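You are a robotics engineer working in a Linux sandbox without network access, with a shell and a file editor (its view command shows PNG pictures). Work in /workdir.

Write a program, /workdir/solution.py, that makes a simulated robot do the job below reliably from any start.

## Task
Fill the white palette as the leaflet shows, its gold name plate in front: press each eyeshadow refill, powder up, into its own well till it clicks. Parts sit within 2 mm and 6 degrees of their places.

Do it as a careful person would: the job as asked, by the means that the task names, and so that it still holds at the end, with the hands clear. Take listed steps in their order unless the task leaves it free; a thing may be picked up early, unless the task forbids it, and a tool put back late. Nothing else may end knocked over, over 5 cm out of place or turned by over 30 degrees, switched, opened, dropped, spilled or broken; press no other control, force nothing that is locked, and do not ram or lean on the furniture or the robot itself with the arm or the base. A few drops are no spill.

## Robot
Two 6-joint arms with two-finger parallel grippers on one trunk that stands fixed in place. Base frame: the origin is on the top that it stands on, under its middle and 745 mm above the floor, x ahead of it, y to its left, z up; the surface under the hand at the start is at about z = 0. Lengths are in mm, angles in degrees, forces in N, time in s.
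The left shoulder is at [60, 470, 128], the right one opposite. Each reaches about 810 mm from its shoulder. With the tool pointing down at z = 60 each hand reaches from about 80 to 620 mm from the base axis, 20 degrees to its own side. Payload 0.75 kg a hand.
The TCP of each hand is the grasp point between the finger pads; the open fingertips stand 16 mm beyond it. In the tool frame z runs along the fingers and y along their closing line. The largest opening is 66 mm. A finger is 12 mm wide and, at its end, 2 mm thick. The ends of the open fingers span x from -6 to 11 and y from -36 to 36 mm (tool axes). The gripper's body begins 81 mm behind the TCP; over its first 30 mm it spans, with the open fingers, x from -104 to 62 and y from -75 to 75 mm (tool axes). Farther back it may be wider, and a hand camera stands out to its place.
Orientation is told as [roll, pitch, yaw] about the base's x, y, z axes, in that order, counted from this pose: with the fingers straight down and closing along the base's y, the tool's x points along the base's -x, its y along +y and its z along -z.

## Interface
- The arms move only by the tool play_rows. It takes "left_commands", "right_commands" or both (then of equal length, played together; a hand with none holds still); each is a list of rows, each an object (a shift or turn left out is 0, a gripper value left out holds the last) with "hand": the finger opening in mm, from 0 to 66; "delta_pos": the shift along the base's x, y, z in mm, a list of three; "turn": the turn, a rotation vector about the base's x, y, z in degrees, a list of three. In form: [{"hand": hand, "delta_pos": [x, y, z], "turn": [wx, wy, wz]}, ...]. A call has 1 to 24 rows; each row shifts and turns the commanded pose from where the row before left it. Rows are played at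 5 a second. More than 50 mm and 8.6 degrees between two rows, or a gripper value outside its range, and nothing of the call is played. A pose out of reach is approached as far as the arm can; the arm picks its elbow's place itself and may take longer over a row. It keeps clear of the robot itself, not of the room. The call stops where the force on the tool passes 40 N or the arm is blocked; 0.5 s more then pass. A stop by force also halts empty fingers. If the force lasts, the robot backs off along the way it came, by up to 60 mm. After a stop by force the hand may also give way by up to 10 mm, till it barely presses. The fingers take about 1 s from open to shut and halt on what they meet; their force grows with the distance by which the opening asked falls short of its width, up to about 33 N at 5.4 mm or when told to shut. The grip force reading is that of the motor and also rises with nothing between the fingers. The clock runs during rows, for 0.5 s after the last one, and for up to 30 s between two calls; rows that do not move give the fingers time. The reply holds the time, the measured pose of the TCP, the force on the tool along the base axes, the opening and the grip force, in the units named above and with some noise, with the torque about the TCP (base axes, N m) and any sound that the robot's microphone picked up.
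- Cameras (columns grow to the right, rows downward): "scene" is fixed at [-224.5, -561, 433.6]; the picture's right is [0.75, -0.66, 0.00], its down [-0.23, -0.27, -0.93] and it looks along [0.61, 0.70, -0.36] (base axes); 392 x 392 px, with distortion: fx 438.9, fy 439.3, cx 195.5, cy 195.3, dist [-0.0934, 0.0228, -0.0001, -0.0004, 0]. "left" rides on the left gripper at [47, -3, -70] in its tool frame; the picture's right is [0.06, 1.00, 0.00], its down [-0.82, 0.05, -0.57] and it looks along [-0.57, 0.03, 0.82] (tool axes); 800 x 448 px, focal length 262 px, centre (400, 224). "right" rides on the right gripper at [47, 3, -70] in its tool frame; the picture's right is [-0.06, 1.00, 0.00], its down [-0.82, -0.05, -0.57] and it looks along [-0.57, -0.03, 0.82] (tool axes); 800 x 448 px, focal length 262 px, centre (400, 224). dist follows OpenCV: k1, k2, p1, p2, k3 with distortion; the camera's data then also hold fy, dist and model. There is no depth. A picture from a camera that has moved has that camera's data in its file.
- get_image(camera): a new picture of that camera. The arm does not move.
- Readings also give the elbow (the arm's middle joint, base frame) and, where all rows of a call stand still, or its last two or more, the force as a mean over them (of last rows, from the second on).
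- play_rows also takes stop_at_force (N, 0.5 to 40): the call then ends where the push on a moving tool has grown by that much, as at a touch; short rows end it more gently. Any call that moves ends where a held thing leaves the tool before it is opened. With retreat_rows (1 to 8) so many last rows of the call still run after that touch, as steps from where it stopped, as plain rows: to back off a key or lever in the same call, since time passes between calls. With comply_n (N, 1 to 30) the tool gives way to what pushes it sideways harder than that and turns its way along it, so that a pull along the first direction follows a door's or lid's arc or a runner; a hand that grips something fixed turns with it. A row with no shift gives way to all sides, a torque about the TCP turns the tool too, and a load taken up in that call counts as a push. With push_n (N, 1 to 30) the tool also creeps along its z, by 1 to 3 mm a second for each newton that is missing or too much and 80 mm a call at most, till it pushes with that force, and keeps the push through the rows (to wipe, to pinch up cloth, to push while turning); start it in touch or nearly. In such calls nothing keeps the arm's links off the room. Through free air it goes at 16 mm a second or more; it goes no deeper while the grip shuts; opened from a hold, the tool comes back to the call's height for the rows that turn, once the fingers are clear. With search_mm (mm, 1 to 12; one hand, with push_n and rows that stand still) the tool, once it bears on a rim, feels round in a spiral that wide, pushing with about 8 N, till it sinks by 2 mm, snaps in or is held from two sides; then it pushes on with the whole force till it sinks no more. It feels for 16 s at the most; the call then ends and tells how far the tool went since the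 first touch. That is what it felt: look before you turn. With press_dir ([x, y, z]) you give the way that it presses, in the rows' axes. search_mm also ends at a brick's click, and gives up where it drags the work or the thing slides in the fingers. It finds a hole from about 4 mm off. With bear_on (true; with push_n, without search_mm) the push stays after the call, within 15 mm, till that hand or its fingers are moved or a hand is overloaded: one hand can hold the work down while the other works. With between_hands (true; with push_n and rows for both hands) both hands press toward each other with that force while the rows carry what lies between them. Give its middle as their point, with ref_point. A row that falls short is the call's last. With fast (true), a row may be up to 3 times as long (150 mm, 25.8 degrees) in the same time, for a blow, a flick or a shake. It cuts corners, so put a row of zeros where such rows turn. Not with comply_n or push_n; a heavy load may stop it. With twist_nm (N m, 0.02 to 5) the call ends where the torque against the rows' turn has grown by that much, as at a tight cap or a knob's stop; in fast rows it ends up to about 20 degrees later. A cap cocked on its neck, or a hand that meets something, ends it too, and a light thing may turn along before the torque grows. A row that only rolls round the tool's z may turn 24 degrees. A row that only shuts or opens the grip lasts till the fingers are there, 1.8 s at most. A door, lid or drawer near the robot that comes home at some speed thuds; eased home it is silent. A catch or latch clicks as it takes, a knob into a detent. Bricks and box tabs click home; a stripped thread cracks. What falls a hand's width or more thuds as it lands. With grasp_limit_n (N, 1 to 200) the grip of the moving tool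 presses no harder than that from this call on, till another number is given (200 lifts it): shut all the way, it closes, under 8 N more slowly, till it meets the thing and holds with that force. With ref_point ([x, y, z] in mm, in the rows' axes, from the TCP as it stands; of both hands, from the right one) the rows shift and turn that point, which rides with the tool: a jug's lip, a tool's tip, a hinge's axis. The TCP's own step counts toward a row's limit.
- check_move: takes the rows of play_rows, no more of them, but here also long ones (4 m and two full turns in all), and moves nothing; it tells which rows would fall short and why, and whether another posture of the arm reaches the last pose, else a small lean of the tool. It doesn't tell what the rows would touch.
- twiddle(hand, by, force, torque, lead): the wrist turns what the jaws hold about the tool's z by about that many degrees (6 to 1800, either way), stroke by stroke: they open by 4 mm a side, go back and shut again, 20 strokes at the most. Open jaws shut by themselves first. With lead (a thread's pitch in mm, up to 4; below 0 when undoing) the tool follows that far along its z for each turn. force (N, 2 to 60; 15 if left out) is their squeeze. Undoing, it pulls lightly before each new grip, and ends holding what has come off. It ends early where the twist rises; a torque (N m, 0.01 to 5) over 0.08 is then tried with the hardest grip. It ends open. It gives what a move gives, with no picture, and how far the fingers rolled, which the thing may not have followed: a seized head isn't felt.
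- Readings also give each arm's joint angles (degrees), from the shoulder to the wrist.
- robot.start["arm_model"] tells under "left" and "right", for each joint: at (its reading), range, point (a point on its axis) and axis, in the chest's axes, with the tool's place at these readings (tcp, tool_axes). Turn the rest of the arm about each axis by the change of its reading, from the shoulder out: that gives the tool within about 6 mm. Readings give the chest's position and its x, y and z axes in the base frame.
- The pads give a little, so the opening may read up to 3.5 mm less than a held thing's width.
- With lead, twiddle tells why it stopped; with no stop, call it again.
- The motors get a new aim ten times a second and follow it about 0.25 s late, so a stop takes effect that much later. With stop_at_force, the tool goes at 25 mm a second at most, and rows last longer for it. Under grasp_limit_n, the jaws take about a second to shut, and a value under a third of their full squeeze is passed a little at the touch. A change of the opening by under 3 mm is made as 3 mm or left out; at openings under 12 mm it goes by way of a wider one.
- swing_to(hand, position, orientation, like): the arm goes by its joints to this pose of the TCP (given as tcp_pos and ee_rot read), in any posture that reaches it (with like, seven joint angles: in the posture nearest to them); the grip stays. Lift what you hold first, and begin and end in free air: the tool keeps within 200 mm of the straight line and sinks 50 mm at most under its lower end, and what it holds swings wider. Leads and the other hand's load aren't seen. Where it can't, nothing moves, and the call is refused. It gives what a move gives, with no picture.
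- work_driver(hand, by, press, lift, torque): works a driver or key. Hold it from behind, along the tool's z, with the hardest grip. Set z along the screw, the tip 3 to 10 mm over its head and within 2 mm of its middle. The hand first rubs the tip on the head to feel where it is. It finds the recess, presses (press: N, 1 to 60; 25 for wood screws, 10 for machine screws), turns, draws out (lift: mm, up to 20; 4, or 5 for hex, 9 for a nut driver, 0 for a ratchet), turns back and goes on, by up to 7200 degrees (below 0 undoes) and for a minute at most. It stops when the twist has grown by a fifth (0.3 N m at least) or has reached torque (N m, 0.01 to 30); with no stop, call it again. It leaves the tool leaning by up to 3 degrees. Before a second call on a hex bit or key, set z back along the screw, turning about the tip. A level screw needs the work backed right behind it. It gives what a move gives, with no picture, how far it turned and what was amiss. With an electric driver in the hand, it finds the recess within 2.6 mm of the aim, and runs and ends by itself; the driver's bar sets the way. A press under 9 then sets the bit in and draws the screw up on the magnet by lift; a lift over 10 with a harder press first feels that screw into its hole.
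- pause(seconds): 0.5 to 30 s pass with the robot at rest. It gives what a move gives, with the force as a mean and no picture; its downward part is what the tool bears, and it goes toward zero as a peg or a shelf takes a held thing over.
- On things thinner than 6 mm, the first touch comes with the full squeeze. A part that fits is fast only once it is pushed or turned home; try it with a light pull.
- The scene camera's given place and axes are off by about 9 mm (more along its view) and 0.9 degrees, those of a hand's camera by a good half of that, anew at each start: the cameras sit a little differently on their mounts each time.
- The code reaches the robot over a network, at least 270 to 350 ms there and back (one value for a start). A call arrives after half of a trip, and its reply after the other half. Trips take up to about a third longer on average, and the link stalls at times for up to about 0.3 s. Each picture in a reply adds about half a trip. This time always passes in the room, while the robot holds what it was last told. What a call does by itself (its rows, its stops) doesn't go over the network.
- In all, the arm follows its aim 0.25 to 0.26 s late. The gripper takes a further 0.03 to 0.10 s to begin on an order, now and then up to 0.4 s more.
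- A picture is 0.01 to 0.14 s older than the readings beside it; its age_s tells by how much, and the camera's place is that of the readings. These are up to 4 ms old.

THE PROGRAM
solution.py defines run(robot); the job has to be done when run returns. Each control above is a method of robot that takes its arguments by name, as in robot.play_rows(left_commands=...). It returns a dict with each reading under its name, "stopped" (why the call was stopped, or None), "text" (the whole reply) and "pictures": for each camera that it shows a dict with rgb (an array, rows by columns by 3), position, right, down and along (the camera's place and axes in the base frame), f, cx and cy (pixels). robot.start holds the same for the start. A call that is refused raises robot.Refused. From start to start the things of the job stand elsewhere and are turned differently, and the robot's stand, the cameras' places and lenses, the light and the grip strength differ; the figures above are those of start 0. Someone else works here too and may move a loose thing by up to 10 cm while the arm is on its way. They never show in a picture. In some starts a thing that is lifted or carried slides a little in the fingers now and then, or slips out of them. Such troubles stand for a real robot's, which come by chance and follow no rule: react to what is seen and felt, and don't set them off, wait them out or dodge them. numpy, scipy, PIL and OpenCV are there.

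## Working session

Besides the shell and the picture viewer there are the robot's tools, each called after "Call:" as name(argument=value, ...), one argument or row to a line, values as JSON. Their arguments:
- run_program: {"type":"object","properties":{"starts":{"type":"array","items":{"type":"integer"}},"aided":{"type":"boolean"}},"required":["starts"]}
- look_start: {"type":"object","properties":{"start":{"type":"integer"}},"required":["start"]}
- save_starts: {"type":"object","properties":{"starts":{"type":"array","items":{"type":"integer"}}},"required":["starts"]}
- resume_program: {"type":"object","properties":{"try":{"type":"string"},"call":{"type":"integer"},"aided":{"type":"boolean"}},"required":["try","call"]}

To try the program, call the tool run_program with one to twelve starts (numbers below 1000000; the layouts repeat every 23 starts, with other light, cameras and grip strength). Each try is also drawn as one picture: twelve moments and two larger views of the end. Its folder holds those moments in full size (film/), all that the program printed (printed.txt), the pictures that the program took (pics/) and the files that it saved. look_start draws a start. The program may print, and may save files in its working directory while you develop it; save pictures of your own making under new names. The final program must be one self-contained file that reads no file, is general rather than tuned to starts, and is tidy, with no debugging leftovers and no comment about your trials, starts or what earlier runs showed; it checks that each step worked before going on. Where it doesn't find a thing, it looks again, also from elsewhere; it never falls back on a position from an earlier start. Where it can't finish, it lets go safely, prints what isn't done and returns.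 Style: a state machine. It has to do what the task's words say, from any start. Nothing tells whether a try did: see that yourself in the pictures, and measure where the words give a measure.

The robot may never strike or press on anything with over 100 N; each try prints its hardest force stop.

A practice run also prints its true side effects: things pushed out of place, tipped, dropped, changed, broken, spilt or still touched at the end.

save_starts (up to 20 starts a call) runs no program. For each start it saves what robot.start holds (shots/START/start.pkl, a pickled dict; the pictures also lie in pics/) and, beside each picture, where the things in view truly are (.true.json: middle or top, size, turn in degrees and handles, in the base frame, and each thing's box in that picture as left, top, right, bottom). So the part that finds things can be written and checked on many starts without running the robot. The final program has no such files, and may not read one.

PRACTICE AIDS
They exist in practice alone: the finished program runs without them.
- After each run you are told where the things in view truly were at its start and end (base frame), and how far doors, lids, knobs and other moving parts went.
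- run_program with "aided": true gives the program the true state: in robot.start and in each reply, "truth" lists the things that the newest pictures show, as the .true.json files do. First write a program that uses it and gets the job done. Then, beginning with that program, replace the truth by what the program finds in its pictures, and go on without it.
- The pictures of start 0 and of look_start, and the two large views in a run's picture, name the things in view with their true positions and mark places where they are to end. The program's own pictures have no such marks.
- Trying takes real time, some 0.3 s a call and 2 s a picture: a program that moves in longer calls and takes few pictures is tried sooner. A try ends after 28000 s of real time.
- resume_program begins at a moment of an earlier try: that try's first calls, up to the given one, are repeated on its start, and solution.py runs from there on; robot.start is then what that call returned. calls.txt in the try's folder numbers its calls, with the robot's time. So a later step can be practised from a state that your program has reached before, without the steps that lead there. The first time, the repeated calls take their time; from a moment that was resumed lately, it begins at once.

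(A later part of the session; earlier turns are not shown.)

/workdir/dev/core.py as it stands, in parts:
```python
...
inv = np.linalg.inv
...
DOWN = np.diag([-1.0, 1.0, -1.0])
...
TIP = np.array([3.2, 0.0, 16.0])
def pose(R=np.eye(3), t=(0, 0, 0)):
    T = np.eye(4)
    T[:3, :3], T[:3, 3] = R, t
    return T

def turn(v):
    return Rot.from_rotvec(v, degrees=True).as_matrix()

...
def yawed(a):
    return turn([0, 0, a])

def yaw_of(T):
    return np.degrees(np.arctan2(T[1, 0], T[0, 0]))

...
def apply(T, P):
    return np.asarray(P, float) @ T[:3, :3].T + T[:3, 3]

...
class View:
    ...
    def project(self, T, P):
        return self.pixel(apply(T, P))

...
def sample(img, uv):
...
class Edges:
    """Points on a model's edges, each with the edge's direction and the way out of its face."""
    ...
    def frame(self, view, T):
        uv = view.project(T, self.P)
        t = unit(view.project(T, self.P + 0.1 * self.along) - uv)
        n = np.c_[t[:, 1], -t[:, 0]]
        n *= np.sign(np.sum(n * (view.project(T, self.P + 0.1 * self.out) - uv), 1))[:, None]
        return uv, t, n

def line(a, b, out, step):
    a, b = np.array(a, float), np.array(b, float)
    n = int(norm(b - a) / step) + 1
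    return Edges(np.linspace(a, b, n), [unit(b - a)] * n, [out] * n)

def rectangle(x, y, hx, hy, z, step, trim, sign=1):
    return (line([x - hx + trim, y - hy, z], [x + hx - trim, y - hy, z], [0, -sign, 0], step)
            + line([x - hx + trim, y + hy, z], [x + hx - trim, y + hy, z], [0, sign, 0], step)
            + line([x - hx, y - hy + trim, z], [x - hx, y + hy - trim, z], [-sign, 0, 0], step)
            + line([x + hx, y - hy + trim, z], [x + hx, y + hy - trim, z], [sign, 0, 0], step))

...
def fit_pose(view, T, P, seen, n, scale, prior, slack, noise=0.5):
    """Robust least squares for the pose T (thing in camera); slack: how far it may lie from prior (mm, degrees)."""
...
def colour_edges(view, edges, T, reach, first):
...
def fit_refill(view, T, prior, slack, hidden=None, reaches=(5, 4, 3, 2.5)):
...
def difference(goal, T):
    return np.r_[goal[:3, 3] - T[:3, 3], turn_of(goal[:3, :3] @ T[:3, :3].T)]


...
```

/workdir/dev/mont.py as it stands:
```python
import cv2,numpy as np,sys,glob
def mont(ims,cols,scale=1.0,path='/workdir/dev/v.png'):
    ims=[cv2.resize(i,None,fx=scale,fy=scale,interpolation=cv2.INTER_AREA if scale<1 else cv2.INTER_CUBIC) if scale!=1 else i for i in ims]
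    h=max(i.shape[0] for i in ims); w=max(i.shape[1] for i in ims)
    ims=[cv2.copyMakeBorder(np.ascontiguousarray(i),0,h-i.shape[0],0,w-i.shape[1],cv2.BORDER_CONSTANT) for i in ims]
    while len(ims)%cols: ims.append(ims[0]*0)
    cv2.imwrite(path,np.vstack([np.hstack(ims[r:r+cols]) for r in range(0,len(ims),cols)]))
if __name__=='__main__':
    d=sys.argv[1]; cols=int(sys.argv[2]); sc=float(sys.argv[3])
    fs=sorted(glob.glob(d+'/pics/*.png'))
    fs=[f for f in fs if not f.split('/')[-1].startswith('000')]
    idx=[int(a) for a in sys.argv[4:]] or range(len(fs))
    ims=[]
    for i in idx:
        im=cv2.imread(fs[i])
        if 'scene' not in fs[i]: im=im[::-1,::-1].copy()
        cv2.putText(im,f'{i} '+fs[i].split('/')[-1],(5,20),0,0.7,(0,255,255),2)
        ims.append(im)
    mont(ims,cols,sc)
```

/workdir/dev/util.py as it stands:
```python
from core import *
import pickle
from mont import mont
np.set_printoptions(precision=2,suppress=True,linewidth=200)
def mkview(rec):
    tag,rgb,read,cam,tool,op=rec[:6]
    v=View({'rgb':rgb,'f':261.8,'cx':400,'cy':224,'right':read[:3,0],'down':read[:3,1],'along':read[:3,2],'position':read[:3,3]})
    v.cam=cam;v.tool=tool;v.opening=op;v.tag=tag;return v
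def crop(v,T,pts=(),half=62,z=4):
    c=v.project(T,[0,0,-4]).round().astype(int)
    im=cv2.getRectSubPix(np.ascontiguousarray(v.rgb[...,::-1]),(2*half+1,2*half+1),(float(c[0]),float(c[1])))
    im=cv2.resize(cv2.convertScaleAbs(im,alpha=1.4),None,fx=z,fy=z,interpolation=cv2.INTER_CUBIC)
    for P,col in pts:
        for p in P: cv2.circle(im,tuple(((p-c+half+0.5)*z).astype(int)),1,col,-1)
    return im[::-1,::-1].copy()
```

Call:
resume_program(
  try="runs/008_start8",
  call=39,
  aided=true,
)

```text
start 8: the program ran to its end; ended at 79 s after 38 calls; force stops 1, the hardest at 44 N; side effects: none; picture: runs/012_start8/film.png
truly, at the start (base frame, mm): white refill palette middle [297.0, 60.0, 17.0], turned -90.0 degrees; cream eyeshadow refill middle [365.0, -165.0, 16.0], turned -90.0 degrees; pink eyeshadow refill middle [245.0, 215.0, 16.0], turned -90.0 degrees; gold eyeshadow refill middle [245.0, -95.0, 16.0], turned -90.0 degrees; orange eyeshadow refill middle [365.0, 285.0, 16.0], turned -90.0 degrees; red eyeshadow refill middle [365.0, 215.0, 16.0], turned -90.0 degrees; purple eyeshadow refill middle [245.0, -165.0, 16.0], turned -90.0 degrees; teal eyeshadow refill middle [245.0, 285.0, 16.0], turned -90.0 degrees; brown eyeshadow refill middle [368.0, -84.0, 16.0], turned 178.0 degrees; black eyeshadow refill middle [305.0, 250.0, 16.0], turned -90.0 degrees; grey work board middle [325.0, 60.0, 5.0], turned -90.0 degrees; palette leaflet middle [592.0, 60.0, 133.0], turned -90.0 degrees
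truly, at the end (base frame, mm): white refill palette middle [300.0, 64.0, 17.0], turned -89.0 degrees; cream eyeshadow refill middle [365.0, -164.0, 16.0], turned -90.0 degrees; pink eyeshadow refill middle [245.0, 216.0, 16.0], turned -90.0 degrees; gold eyeshadow refill middle [354.0, 19.0, 25.0], turned -89.0 degrees; orange eyeshadow refill middle [365.0, 286.0, 16.0], turned -90.0 degrees; red eyeshadow refill middle [365.0, 216.0, 16.0], turned -90.0 degrees; purple eyeshadow refill middle [245.0, -164.0, 16.0], turned -90.0 degrees; teal eyeshadow refill middle [245.0, 286.0, 16.0], turned -90.0 degrees; brown eyeshadow refill middle [368.0, -83.0, 16.0], turned 178.0 degrees; black eyeshadow refill middle [305.0, 251.0, 16.0], turned -90.0 degrees; grey work board middle [325.0, 61.0, 5.0], turned -90.0 degrees; palette leaflet middle [592.0, 60.0, 133.0], turned -90.0 degrees
31.0] [298.0, 61.0, 17.0] 0 []
down [359.5, 5.3, 47.3] [1.8, 3.0, 0.3] [4.4, 6.6, 24.1] [4.44, 6.68, 24.15] 0.0 [352.0, 16.0, 25.0] 0 [18.0, 31.0] [298.0, 61.0, 17.0] 0 []
down [359.7, 5.6, 47.3] [2.0, 2.9, 0.4] [2.3, 4.6, 27.6] [3.2, 4.82, 27.12] 0.0 [352.0, 16.0, 25.0] 0 [18.0, 31.0] [298.0, 62.0, 17.0] 0 []
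down [359.9, 6.0, 47.0] [2.1, 2.8, 0.5] [2.1, 2.6, 31.7] [2.34, 2.26, 30.95] 0.0 [353.0, 16.0, 25.0] 0 [18.0, 31.0] [298.0, 62.0, 17.0] 0 []
down [360.2, 6.5, 47.0] [2.4, 2.6, 0.5] [2.5, 3.5, 35.9] [2.95, 3.27, 34.59] 0.0 [353.0, 17.0, 25.0] 0 [18.0, 31.0] [298.0, 62.0, 17.0] 0 []
down [360.5, 6.9, 47.0] [2.6, 2.4, 0.6] [2.8, 2.1, 37.7] [3.29, 2.36, 37.67] 0.0 [353.0, 17.0, 25.0] 0 [18.0, 31.0] [299.0, 63.0, 17.0] 0 []
down [360.0, 8.1, 47.9] [3.0, 2.4, 0.6] [-8.0, -10.7, -3.0] [2.61, 1.17, 40.6] 0.0 [353.0, 18.0, 25.0] 0 [18.0, 31.0] [299.0, 63.0, 17.0] 0 ['stops so far: 1, the hardest at 44 N', 'stopped in row 3 (right hand): the force on the tool passed its limit at 44 N (the readings are from after the stop); the commanded pose is now the measured one']
down [360.1, 8.1, 47.6] [3.0, 2.4, 0.6] [3.1, 6.0, 4.9] [4.44, 6.85, 4.9] 0.0 [353.0, 18.0, 25.0] 0 [18.0, 31.0] [299.0, 63.0, 17.0] 0 ['stops so far: 1, the hardest at 44 N']
down [360.2, 8.3, 47.5] [3.1, 2.3, 0.7] [6.0, 9.5, 10.6] [7.16, 11.94, 11.93] 0.4 [353.0, 18.0, 25.0] 0 [18.0, 31.0] [299.0, 63.0, 17.0] 0 ['stops so far: 1, the hardest at 44 N']
down [360.3, 8.6, 47.5] [3.3, 2.2, 0.7] [7.0, 11.0, 13.4] [6.57, 10.65, 14.53] 0.7 [354.0, 18.0, 25.0] 0 [18.0, 31.0] [299.0, 63.0, 17.0] 0 ['stops so far: 1, the hardest at 44 N']
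down [360.6, 8.7, 47.4] [3.6, 2.0, 0.7] [5.9, 9.4, 17.5] [5.66, 9.01, 17.06] 1.1 [354.0, 18.0, 25.0] 0 [18.0, 31.0] [299.0, 63.0, 17.0] 0 ['stops so far: 1, the hardest at 44 N']
down [360.7, 8.9, 47.3] [3.9, 1.7, 0.7] [4.6, 7.0, 18.5] [4.86, 7.43, 19.61] 1.1 [354.0, 18.0, 25.0] 0 [18.0, 31.0] [299.0, 64.0, 17.0] 0 ['stops so far: 1, the hardest at 44 N']
down [360.8, 9.5, 47.2] [4.1, 1.6, 0.8] [2.8, 4.1, 21.8] [2.83, 4.79, 21.64] 1.5 [354.0, 19.0, 25.0] 0 [18.0, 31.0] [299.0, 64.0, 17.0] 0 ['stops so far: 1, the hardest at 44 N']
down [361.1, 9.9, 47.2] [4.4, 1.4, 0.8] [2.4, 3.5, 23.6] [2.17, 3.46, 24.14] 1.5 [354.0, 19.0, 25.0] 0 [18.0, 31.0] [300.0, 64.0, 17.0] 0 ['stops so far: 1, the hardest at 44 N']
up [360.7, 9.3, 104.0] [3.2, 2.2, 0.9] [-14.1, -18.4, -4.9] None 0.0 [354.0, 19.0, 25.0] 0 [18.0, 31.0] [300.0, 64.0, 17.0] 0 ['stops so far: 1, the hardest at 44 N']
```

```bash
cd /workdir; head -8 runs/012_start8/printed.txt | cut -c1-260; ls runs/012_start8 runs/009_start16
```

```text
shut [358.4, 4.1, 85.2] [0.5, 3.8, 0.3] [-2.1, -3.9, 1.8] [-2.55, -3.69, 1.61] 0.0 [351.0, 15.0, 26.0] 0 [19.0, 32.0] [297.0, 61.0, 17.0] 0 []
down [358.9, 4.7, 47.2] [0.8, 3.6, 0.0] [4.1, 5.7, 9.8] None 0.0 [351.0, 15.0, 25.0] 0 [18.0, 31.0] [297.0, 61.0, 17.0] 0 ['heard: snap']
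down [359.0, 4.7, 47.1] [1.0, 3.5, 0.1] [7.4, 12.4, 17.2] [7.52, 11.36, 17.04] 0.0 [352.0, 15.0, 25.0] 0 [18.0, 31.0] [297.0, 61.0, 17.0] 0 []
down [359.2, 4.9, 47.1] [1.2, 3.3, 0.2] [6.4, 10.2, 19.3] [6.6, 9.57, 19.59] 0.0 [352.0, 15.0, 25.0] 0 [18.0, 31.0] [297.0, 61.0, 17.0] 0 []
down [359.3, 5.2, 47.0] [1.4, 3.2, 0.3] [4.5, 6.3, 21.6] [4.49, 7.11, 22.61] 0.0 [352.0, 15.0, 25.0] 0 [18.0, 31.0] [298.0, 61.0, 17.0] 0 []
down [359.5, 5.3, 47.3] [1.8, 3.0, 0.3] [4.4, 6.6, 24.1] [4.44, 6.68, 24.15] 0.0 [352.0, 16.0, 25.0] 0 [18.0, 31.0] [298.0, 61.0, 17.0] 0 []
down [359.7, 5.6, 47.3] [2.0, 2.9, 0.4] [2.3, 4.6, 27.6] [3.2, 4.82, 27.12] 0.0 [352.0, 16.0, 25.0] 0 [18.0, 31.0] [298.0, 62.0, 17.0] 0 []
down [359.9, 6.0, 47.0] [2.1, 2.8, 0.5] [2.1, 2.6, 31.7] [2.34, 2.26, 30.95] 0.0 [353.0, 16.0, 25.0] 0 [18.0, 31.0] [298.0, 62.0, 17.0] 0 []
runs/009_start16:
calls.txt
film
film.png
log.pkl
pics
printed.txt
solution.py

runs/012_start8:
calls.txt
film
film.png
pics
printed.txt
solution.py
```

```bash
cd /workdir/dev; python3 - <<'E'
from util import *
views=pickle.load(open('../runs/009_start16/log.pkl','rb'))
ims=[]
for i,r in enumerate(views):
    v=mkview(r)
    if v.tag in ('pre pink','pre black','over red','over teal','hover red','after pink'):
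        T=v.tool@pose(np.diag([-1,1,-1.]),[3,0,11+(50 if 'after' in v.tag else 30 if 'hover' in v.tag else 0)])
        im=crop(v,T,half=58,z=5); cv2.putText(im,v.tag,(5,20),0,0.7,(0,255,255),2); ims.append(im)
mont(ims,3)
E
```

```text
(no output)
```

View /workdir/dev/v.png

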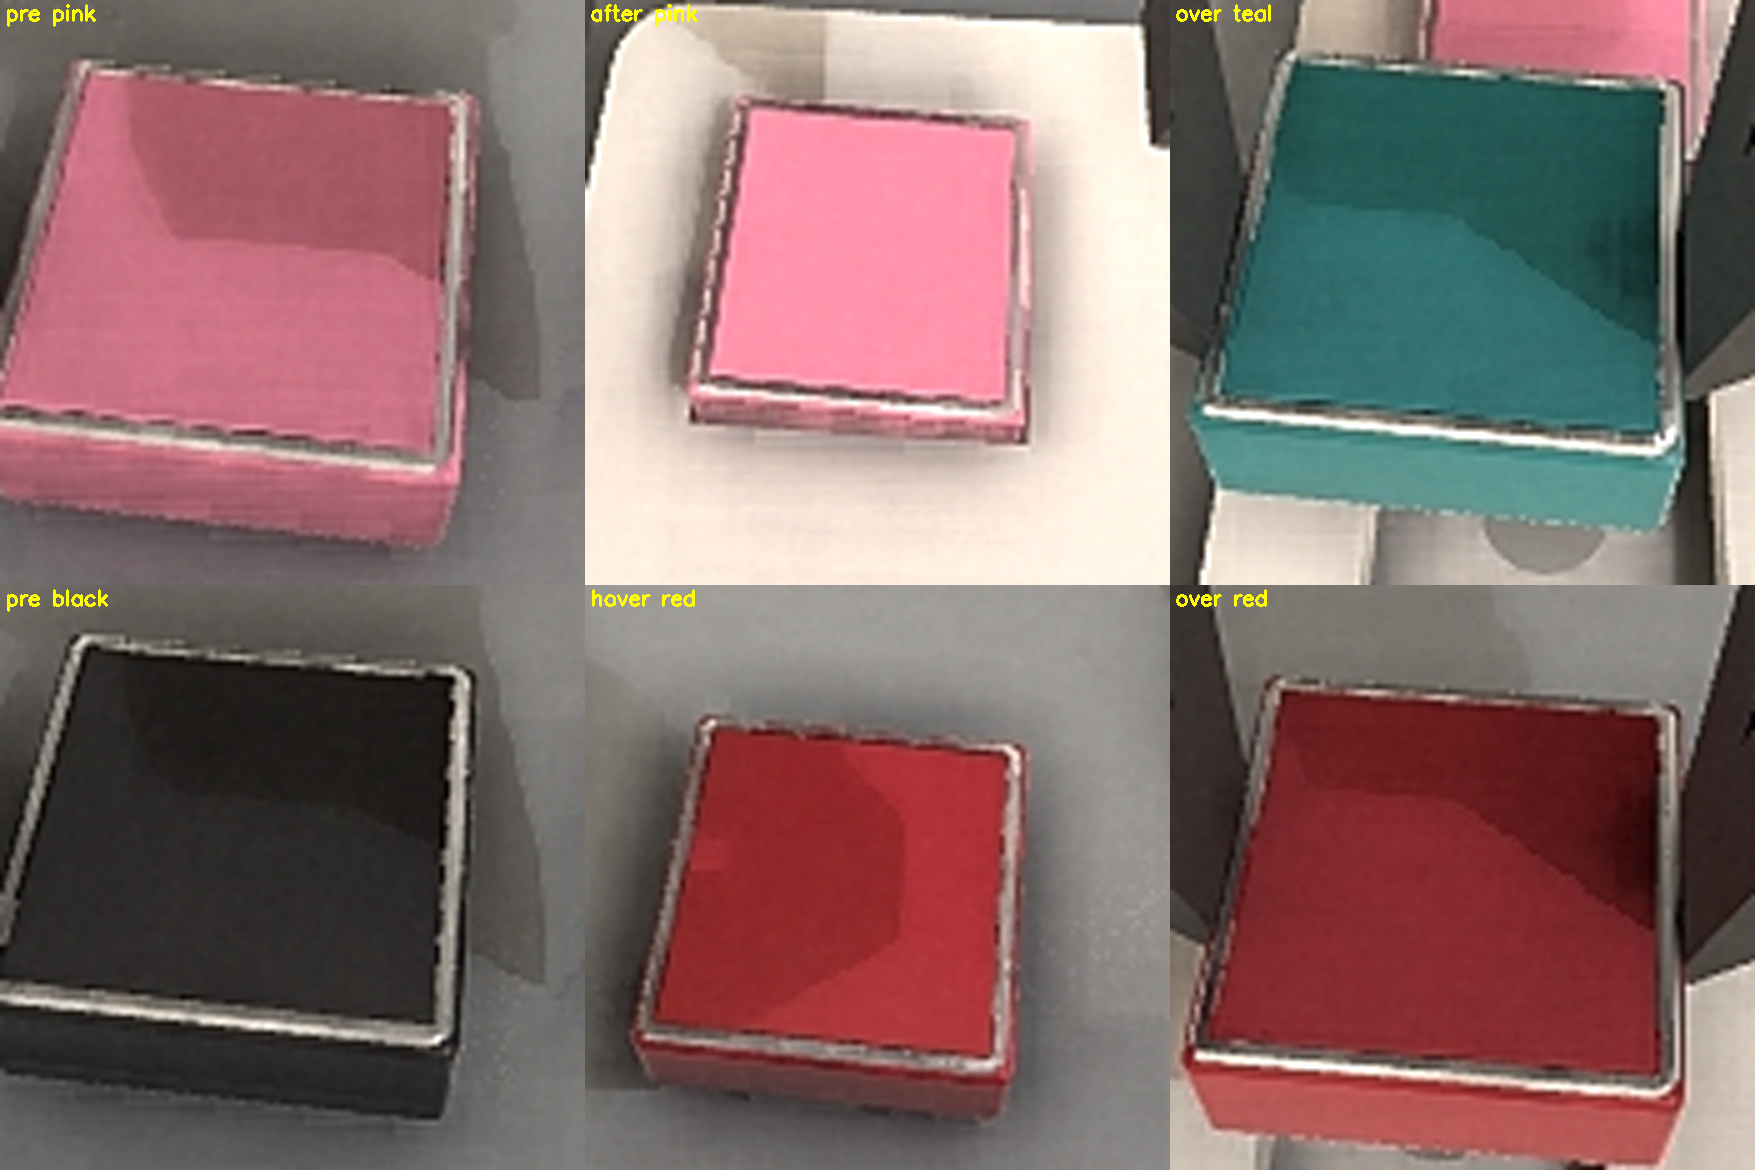

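```bash
cd /workdir/dev; cat > an11.py <<'E'
from util import *
def flat(v,T):
    P=v.cam@T; return inv(v.cam)@pose(yawed(yaw_of(P)),[P[0,3],P[1,3],22])
def rect(v,T,half=19,res=6,z=0):
    g=(np.arange(2*half*res)+.5)/res-half
    P=np.stack([*np.meshgrid(-g,-g,indexing='ij'),np.full((len(g),)*2,z)],-1)
    return sample(v.img,v.project(T,P))
ims=[]
for run,idx in (('008_start8',0),('009_start16',None)):
    views=pickle.load(open(f'../runs/{run}/log.pkl','rb'))
    if idx==0: views=views[0][:12]
    for r in views:
        v=mkview(r)
        if v.tag.split()[0] in ('pre','grip'):
            H=v.cam@v.tool; c=apply(H,[3.2,0,11]); 
            best=None
            for dx in (-3,0,3):
              for dy in (-3,0,3):
                T0=inv(v.cam)@pose(yawed(yaw_of(H@pose(DOWN))),[c[0]+dx,c[1]+dy,22])
                T,good,cov=fit_refill(v,T0,T0,[5,5,0.05,0.05,0.05,5],None,(8,6,5,4,3,2.5))
                if best is None or good.sum()>best[1].sum(): best=T,good
            T,good=best
            im=np.clip(rect(v,T)*1.5,0,255).astype(np.uint8)[...,::-1].copy()
            for h,col in ((13,(0,255,0)),(15,(255,255,0))):
                a=int((19-h)*6); b=int((19+h)*6)
                for p in (a,b):
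                    for q in (a,114,b): cv2.line(im,(p,q-3),(p,q+3),col); cv2.line(im,(q-3,p),(q+3,p),col)
            cv2.putText(im,v.tag,(5,12),0,0.4,(0,255,255),1); ims.append(im); print(v.tag,good)
mont(ims,5,1.6)
E
python3 an11.py
```

```text
pre gold [0.9  0.   0.   0.75]
grip gold [0.   0.65 0.   0.4 ]
pre cream [0.75 0.2  0.6  0.3 ]
grip cream [0.35 0.3  0.   0.75]
pre pink [0.55 0.75 0.9  0.6 ]
grip pink [0.8  0.3  0.65 0.9 ]
pre teal [1.   0.   0.4  0.95]
grip teal [0.85 0.8  0.55 0.35]
pre black [1.   0.05 1.   0.95]
grip black [0.9  0.45 1.   0.1 ]
pre red [1.   0.1  1.   0.25]
grip red [0.85 0.4  0.7  0.25]
pre orange [0.85 0.15 0.6  1.  ]
grip orange [0.7  0.5  0.45 0.95]
```

View /workdir/dev/v.png

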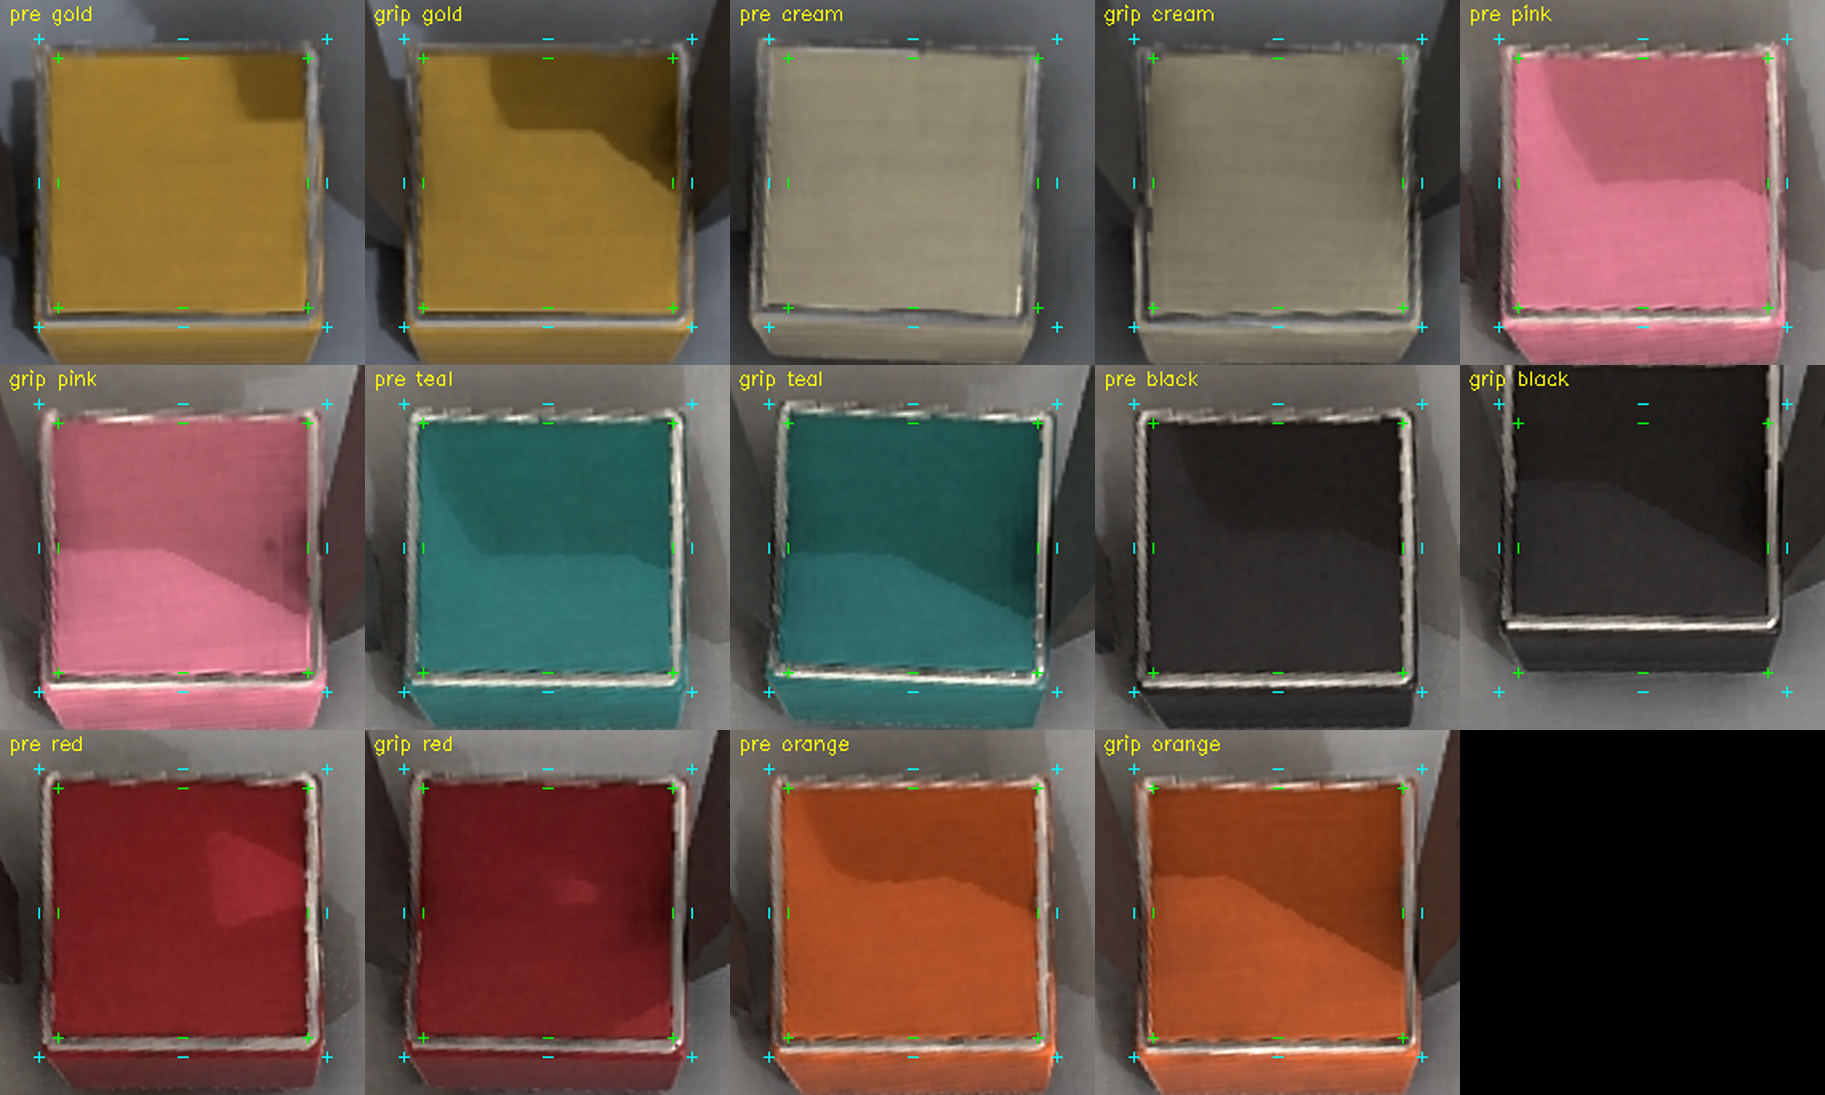

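```bash
cd /workdir/dev; cat > rf.py <<'E'
from util import *
POWDER=13.3; FOOT=14.9; FOOTZ=12.8; CORNER=14.85
SIDES=np.array([[1.0,0,0],[0,1,0],[-1,0,0],[0,-1,0]])
def refill_edges(T):
    eye=inv(T)[:3,3]
    powder=rectangle(0,0,POWDER,POWDER,0,1.2,1.5)
    body=Edges([],[],[])
    for d,e in zip(SIDES,np.roll(SIDES,-1,0)):
        if eye@d>24:
            foot=FOOT*d-[0,0,FOOTZ]
            body+=line(foot-12.5*e,foot+12.5*e,d,1.2)
        if (eye@d>15)!=(eye@e>15):
            c=CORNER*(d+e)
            body+=line(c-[0,0,3.5],c-[0,0,11.5],e if eye@d>15 else d,1.0)
    return powder,body
def square_search(view,T,radius,step,turns):
    scale=view.f/T[2,3]
    gx,gy=(cv2.Sobel(cv2.GaussianBlur(view.soft,(0,0),0.8),-1,*d)/8 for d in ((1,0),(0,1)))
    S=cv2.GaussianBlur(np.dstack([(gx*gx).sum(2),(gx*gy).sum(2),(gy*gy).sum(2)]),(0,0),max(0.6,0.4*scale))
    span=np.arange(-radius,radius+0.1,step)
    shifts=np.stack(np.meshgrid(span,span,[0]),-1).reshape(-1,3)
    rim=rectangle(0,0,13.7,13.7,0,4,2); inner=rim.P*(13.7-max(2.0,3.5/scale))/13.7
    best=(-np.inf,T)
    for a in turns:
        Ta=T@pose(turn(a))
        n=rim.frame(view,Ta)[2]; w=np.c_[n[:,0]**2,2*n[:,0]*n[:,1],n[:,1]**2]
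        e=[np.sqrt(np.maximum((sample(S,view.project(Ta,P+shifts[:,None]))*w).sum(2),0)) for P in (rim.P,inner)]
        side=(np.sqrt(e[0])-np.sqrt(e[1])).reshape(len(shifts),4,-1).mean(2)
        score=side.mean(1)+side.min(1)
        if score.max()>best[0]: best=(score.max(),Ta@pose(t=shifts[score.argmax()]))
    return best
def fit(view,T,slack,hidden=None,reaches=(1.3,1.0,0.8)):
    prior=T; scale=view.f/T[2,3]
    for reach in reaches:
        reach=max(2,round(reach*scale*2)/2)
        powder,body=refill_edges(T)
        parts=[(powder,True)]+([(body,False)] if len(body.P) else [])
        P=np.vstack([e.P for e,_ in parts])
        seen,n,ok=(np.concatenate(a) for a in zip(*(colour_edges(view,e,T,reach,first) for e,first in parts)))
        if hidden is not None: ok&=sample(hidden,seen)==0
        T,r,cov=fit_pose(view,T,P[ok],seen[ok],n[ok],max(0.8,reach/2.5),prior,slack)
    res=np.full(len(P),np.nan); res[ok]=-r
    return T,res,powder+body
if __name__=='__main__':
  for run,idx in (('008_start8',0),('009_start16',None)):
    views=pickle.load(open(f'../runs/{run}/log.pkl','rb'))
    if idx==0: views=views[0][:12]
    for r in views:
        v=mkview(r); tag=v.tag.split()[0]
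        if tag in ('pre','grip','hover','high'):
            H=v.cam@v.tool; c=apply(H,TIP)
            T0=inv(v.cam)@pose(yawed(yaw_of(H@pose(DOWN))),[c[0],c[1],22])
            sc,T1=square_search(v,T0,10,0.7,[[0,0,a] for a in range(-8,9,2)])
            T,res,E=fit(v,T1,[5,5,0.05,0.05,0.05,5])
            T2,res2,_=fit(v,T,[5,5,5,5,5,5])
            k=np.round(T[2,3]/v.f,2)
            cl=[np.nanmedian(x)*k for x in res[:80].reshape(4,-1)]
            foot=abs(E.P[:,2]+FOOTZ)<0.01; vert=E.along[:,2]!=0
            d=difference(v.cam@T2,v.cam@T)
            print(f'{v.tag:13s} {sc:.2f}',difference(v.cam@T,v.cam@T1)[[0,1,5]],'sides(r,l,near,far)',np.array(cl),'foot %.2f'%(np.nanmedian(res[foot])*k if foot.any() else np.nan),'vert %.2f'%(np.nanmedian(res[vert])*k if vert.any() else np.nan),'inl %.2f'%np.mean(abs(res)<0.8),'free',d)
E
python3 rf.py 2>&1 | grep -v Warn
```

```text
hover gold    0.91 [ 0.13 -0.41 -4.11] sides(r,l,near,far) [-0.03 -0.03  0.02 -0.04] foot -0.10 vert 0.03 inl 1.00 free [ 0.06  0.02 -0.33  0.66 -0.76 -0.07]
pre gold      1.16 [ 0.52 -0.28  1.1 ] sides(r,l,near,far) [ 0.34  0.07  0.16 -0.02] foot -0.16 vert -0.01 inl 0.78 free [-0.04  0.05 -0.02 -1.16 -1.12 -0.22]
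grip gold     1.20 [ 0.28  0.14 -0.03] sides(r,l,near,far) [ 0.1  -0.06  0.21  0.15] foot -0.08 vert -0.04 inl 0.84 free [-0.16 -0.11  0.2   1.9  -1.4   0.84]
hover cream   1.01 [ 0.29 -0.21  3.83] sides(r,l,near,far) [-0.08 -0.04  0.19 -0.06] foot -0.26 vert 0.00 inl 0.97 free [ 0.19  0.03 -0.69  0.54 -1.41  0.06]
pre cream     1.08 [ 0.12  0.15 -0.43] sides(r,l,near,far) [-0.27  0.05  0.34  0.08] foot -0.11 vert 0.03 inl 0.71 free [-0.25 -0.06  0.23  0.13 -1.42 -0.01]
grip cream    1.11 [0.37 0.19 1.71] sides(r,l,near,far) [0.11 0.11 0.29 0.04] foot -0.16 vert 0.10 inl 0.75 free [-0.2   0.06  0.2  -0.65 -1.48 -0.17]
high pink     0.69 [ 0.38  0.43 -3.23] sides(r,l,near,far) [-0.31 -0.13  0.01 -0.34] foot -0.09 vert -0.10 inl 0.99 free [ 0.46  0.17 -2.08 -0.75 -0.02 -0.03]
hover pink    0.87 [0.14 0.13 2.61] sides(r,l,near,far) [-0.3  -0.12  0.09 -0.1 ] foot -0.12 vert 0.08 inl 0.88 free [ 0.21  0.13 -0.73 -1.04 -0.63 -0.09]
pre pink      1.18 [ 0.58 -0.05 -1.78] sides(r,l,near,far) [-0.03 -0.16  0.08 -0.47] foot -0.16 vert 0.11 inl 0.73 free [ 0.39 -0.09 -0.94  1.51 -0.35  0.7 ]
grip pink     1.08 [ 0.84  0.03 -0.59] sides(r,l,near,far) [ 0.03  0.04 -0.   -0.32] foot -0.28 vert 0.08 inl 0.68 free [ 0.39 -0.11 -0.86  1.43 -0.23  0.63]
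high teal     0.62 [-0.14 -0.33 -3.7 ] sides(r,l,near,far) [-0.36 -0.09  0.12 -0.06] foot -0.63 vert -0.46 inl 0.61 free [ 0.54  0.28 -2.39 -0.1  -3.   -0.03]
hover teal    1.04 [-0.   -0.47 -1.75] sides(r,l,near,far) [-0.07 -0.25  0.04  0.06] foot -0.67 vert -0.63 inl 0.62 free [ 0.77  0.01 -1.96  1.9  -3.98  0.65]
pre teal      1.43 [0.1  0.11 0.83] sides(r,l,near,far) [ 0.02  0.06 -0.05  0.03] foot 0.18 vert -0.51 inl 0.66 free [ 0.85 -0.04 -1.02  2.3  -1.66  0.24]
grip teal     1.40 [ 0.32  0.05 -0.36] sides(r,l,near,far) [-0.04 -0.12  0.06  0.07] foot 0.16 vert -0.48 inl 0.65 free [ 1.25 -0.2  -2.05  1.67 -3.84  1.07]
high black    1.43 [0.29 0.08 0.88] sides(r,l,near,far) [0.09 0.11 0.31 0.09] foot -0.01 vert -0.32 inl 0.90 free [-0.26 -0.03  0.51  0.43 -2.01  0.1 ]
hover black   1.70 [ 0.4  -0.09  2.04] sides(r,l,near,far) [ 0.09  0.06  0.04 -0.08] foot -0.46 vert -0.31 inl 0.70 free [ 0.48 -0.18 -1.19  1.93 -2.13  1.11]
pre black     1.75 [ 0.62  0.16 -1.5 ] sides(r,l,near,far) [ 0.09  0.06  0.   -0.26] foot -0.57 vert -0.25 inl 0.66 free [ 0.78 -0.13 -1.4   2.12 -1.62  0.96]
grip black    1.64 [ 0.39  0.07 -0.67] sides(r,l,near,far) [-0.01 -0.02  0.07 -0.23] foot -0.57 vert -0.38 inl 0.54 free [ 0.76 -0.13 -1.31  1.74 -1.69  0.89]
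high red      0.93 [-0.06 -0.41  1.87] sides(r,l,near,far) [ 0.08 -0.21  0.33 -0.12] foot -0.15 vert -0.14 inl 0.89 free [-0.03 -0.06 -0.86  1.01 -3.21  0.9 ]
hover red     1.18 [-0.29 -0.19  0.32] sides(r,l,near,far) [ 0.1   0.02  0.05 -0.03] foot -0.39 vert -0.22 inl 0.67 free [ 0.01 -0.19 -0.17  0.48 -4.03  1.38]
pre red       1.44 [ 0.09 -0.12 -2.26] sides(r,l,near,far) [ 0.02 -0.01  0.11  0.04] foot -0.24 vert -0.20 inl 0.76 free [ 0.23 -0.25 -0.68 -0.36 -2.39  0.89]
grip red      1.50 [ 0.29 -0.19 -0.05] sides(r,l,near,far) [-0.03 -0.03  0.05 -0.  ] foot -0.43 vert -0.31 inl 0.72 free [ 0.3  -0.24 -0.64 -0.76 -1.67  0.25]
high orange   0.65 [ 0.27 -0.42  4.4 ] sides(r,l,near,far) [-0.33 -0.18 -0.02 -0.4 ] foot -0.07 vert -0.05 inl 0.89 free [ 0.54  0.21 -2.36  0.18  0.25  0.66]
hover orange  0.98 [ 0.65 -0.3   2.69] sides(r,l,near,far) [ 0.07 -0.07  0.1  -0.3 ] foot -0.14 vert 0.00 inl 0.83 free [ 0.24 -0.07 -0.87  2.15 -0.72  0.49]
pre orange    1.23 [ 0.92 -0.44  2.9 ] sides(r,l,near,far) [ 0.03  0.02  0.02 -0.62] foot -0.07 vert 0.13 inl 0.70 free [ 0.23 -0.09 -0.87  3.43 -0.41  0.37]
grip orange   1.40 [0.9  0.03 1.08] sides(r,l,near,far) [-0.02 -0.17  0.66 -0.54] foot -0.19 vert 0.04 inl 0.65 free [ 0.43 -0.14 -1.05  2.61  0.23  0.47]
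```

```bash
cd /workdir/dev; sed -i 's/POWDER=13.3; FOOT=14.9; FOOTZ=12.8; CORNER=14.85/POWDER=13.27; FOOT=14.75; FOOTZ=12.5; CORNER=14.8/' rf.py; sed -i "s/difference(v.cam@T,v.cam@T1)\[\[0,1,5\]\]/np.r_[(v.cam@T)[:2,3],yaw_of(v.cam@T)]/" rf.py; python3 rf.py 2>&1 | grep -v Warn | cut -c1-190
```

```text
hover gold    0.91 [242.92 -90.79  -4.53] sides(r,l,near,far) [-0.   -0.02 -0.04  0.07] foot 0.03 vert -0.12 inl 1.00 free [-0.05 -0.03  0.12  1.06 -0.17  0.08]
pre gold      1.16 [243.32 -90.77  -4.94] sides(r,l,near,far) [0.38 0.1  0.08 0.06] foot -0.03 vert 0.02 inl 0.76 free [-0.22 -0.04  0.45 -0.28 -0.54 -0.09]
grip gold     1.20 [242.95 -94.71  -4.09] sides(r,l,near,far) [ 0.22 -0.02  0.08  0.27] foot 0.01 vert -0.07 inl 0.79 free [-0.26 -0.11  0.56  2.34 -0.94  0.86]
hover cream   1.01 [ 362.23 -159.03   -4.43] sides(r,l,near,far) [-0.06 -0.03  0.16 -0.01] foot -0.09 vert 0.03 inl 1.00 free [ 0.03 -0.   -0.24  0.42 -0.8   0.11]
pre cream     1.08 [ 362.75 -159.24   -4.24] sides(r,l,near,far) [-0.27  0.05  0.2   0.21] foot -0.03 vert -0.00 inl 0.71 free [-0.34 -0.14  0.58  0.2  -1.03 -0.17]
grip cream    1.11 [ 362.89 -164.6    -0.53] sides(r,l,near,far) [0.09 0.15 0.19 0.13] foot -0.04 vert 0.08 inl 0.76 free [-0.29  0.02  0.56 -0.03 -0.85  0.27]
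high pink     0.69 [248.44 268.67  -3.1 ] sides(r,l,near,far) [-0.28 -0.11 -0.08 -0.21] foot -0.00 vert -0.09 inl 1.00 free [ 0.39  0.14 -1.47 -1.04  0.63 -0.14]
hover pink    0.87 [248.04 268.02  -3.43] sides(r,l,near,far) [-0.35 -0.1   0.    0.01] foot -0.02 vert 0.09 inl 0.88 free [ 0.1   0.07 -0.28 -0.58  0.05 -0.08]
pre pink      1.18 [248.36 267.82  -3.62] sides(r,l,near,far) [-0.01 -0.12 -0.02 -0.34] foot -0.04 vert 0.10 inl 0.79 free [ 0.28 -0.07 -0.64  1.37  0.49  0.51]
grip pink     1.08 [248.6  265.02  -0.67] sides(r,l,near,far) [ 0.04  0.09 -0.04 -0.22] foot -0.10 vert 0.11 inl 0.86 free [ 0.14  0.01 -0.31 -0.01  0.43 -0.  ]
high teal     0.62 [248.36 338.98  -3.81] sides(r,l,near,far) [-0.29 -0.12  0.36 -0.19] foot -0.22 vert -0.25 inl 0.81 free [ 0.18  0.22 -1.81 -0.67 -2.33  0.11]
hover teal    1.04 [248.16 338.33  -3.13] sides(r,l,near,far) [-0.05 -0.25  0.66 -0.33] foot -0.10 vert -0.41 inl 0.67 free [ 0.12 -0.02 -1.53  1.9  -3.41  0.28]
pre teal      1.43 [247.87 338.35  -3.12] sides(r,l,near,far) [ 0.05  0.1   0.25 -0.12] foot -0.56 vert -0.44 inl 0.62 free [ 0.54 -0.07 -1.27  2.3  -3.39  0.34]
grip teal     1.40 [247.7  335.29  -2.18] sides(r,l,near,far) [-0.07 -0.16  0.08  0.08] foot -0.64 vert -0.49 inl 0.62 free [ 1.05 -0.16 -1.79  1.57 -3.55  0.64]
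high black    1.43 [308.28 304.22  -3.26] sides(r,l,near,far) [0.12 0.17 0.29 0.19] foot 0.04 vert -0.29 inl 0.92 free [-0.37 -0.06  1.08  0.89 -1.37  0.13]
hover black   1.70 [307.96 303.17  -3.61] sides(r,l,near,far) [ 0.11  0.11  0.19 -0.11] foot -0.16 vert -0.20 inl 0.91 free [ 0.16 -0.12 -0.67  1.29 -1.45  0.73]
pre black     1.75 [308.17 303.19  -3.44] sides(r,l,near,far) [ 0.11  0.09  0.09 -0.28] foot -0.26 vert -0.24 inl 0.74 free [ 0.51 -0.12 -1.12  1.59 -0.91  0.69]
grip black    1.64 [308.61 300.32  -0.39] sides(r,l,near,far) [-0.02  0.02  0.27 -0.37] foot -0.08 vert -0.21 inl 0.69 free [ 0.32 -0.11 -1.13  1.67 -1.08  0.48]
high red      0.93 [371.31 254.01 -45.  ] sides(r,l,near,far) [ 0.07 -0.27  0.23 -0.  ] foot -0.06 vert -0.12 inl 0.91 free [-0.01 -0.07 -0.51  1.37 -2.5   0.77]
hover red     1.18 [370.96 253.72 -44.83] sides(r,l,near,far) [ 0.18  0.    0.28 -0.05] foot -0.12 vert -0.04 inl 0.77 free [-0.26  0.02  0.13  0.63 -3.2   1.3 ]
pre red       1.44 [370.24 253.63 -44.66] sides(r,l,near,far) [0.05 0.03 0.14 0.05] foot -0.09 vert -0.17 inl 0.78 free [ 0.05 -0.1  -0.28 -0.1  -1.81  0.67]
grip red      1.50 [368.78 251.99 -42.29] sides(r,l,near,far) [ 0.01 -0.02  0.13 -0.  ] foot -0.21 vert -0.20 inl 0.79 free [ 0.12 -0.1  -0.36 -0.56 -1.12  0.24]
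high orange   0.65 [384.81 323.14  -4.49] sides(r,l,near,far) [-0.3  -0.12 -0.11 -0.29] foot 0.02 vert -0.06 inl 0.97 free [ 0.51  0.2  -1.83 -0.07  0.94  0.57]
hover orange  0.98 [384.73 322.29  -4.08] sides(r,l,near,far) [ 0.04 -0.01 -0.01 -0.17] foot -0.05 vert 0.00 inl 0.83 free [ 0.16 -0.03 -0.44  1.16  0.09  0.38]
pre orange    1.23 [385.05 322.05  -4.  ] sides(r,l,near,far) [ 0.05  0.06  0.16 -0.42] foot -0.05 vert 0.07 inl 0.72 free [ 0.35 -0.03 -0.73  2.55  0.85  0.62]
grip orange   1.40 [384.84 319.07  -1.78] sides(r,l,near,far) [-0.02 -0.12  0.15 -0.4 ] foot -0.09 vert 0.03 inl 0.76 free [ 0.36 -0.11 -0.76  2.12  0.68  0.45]
```

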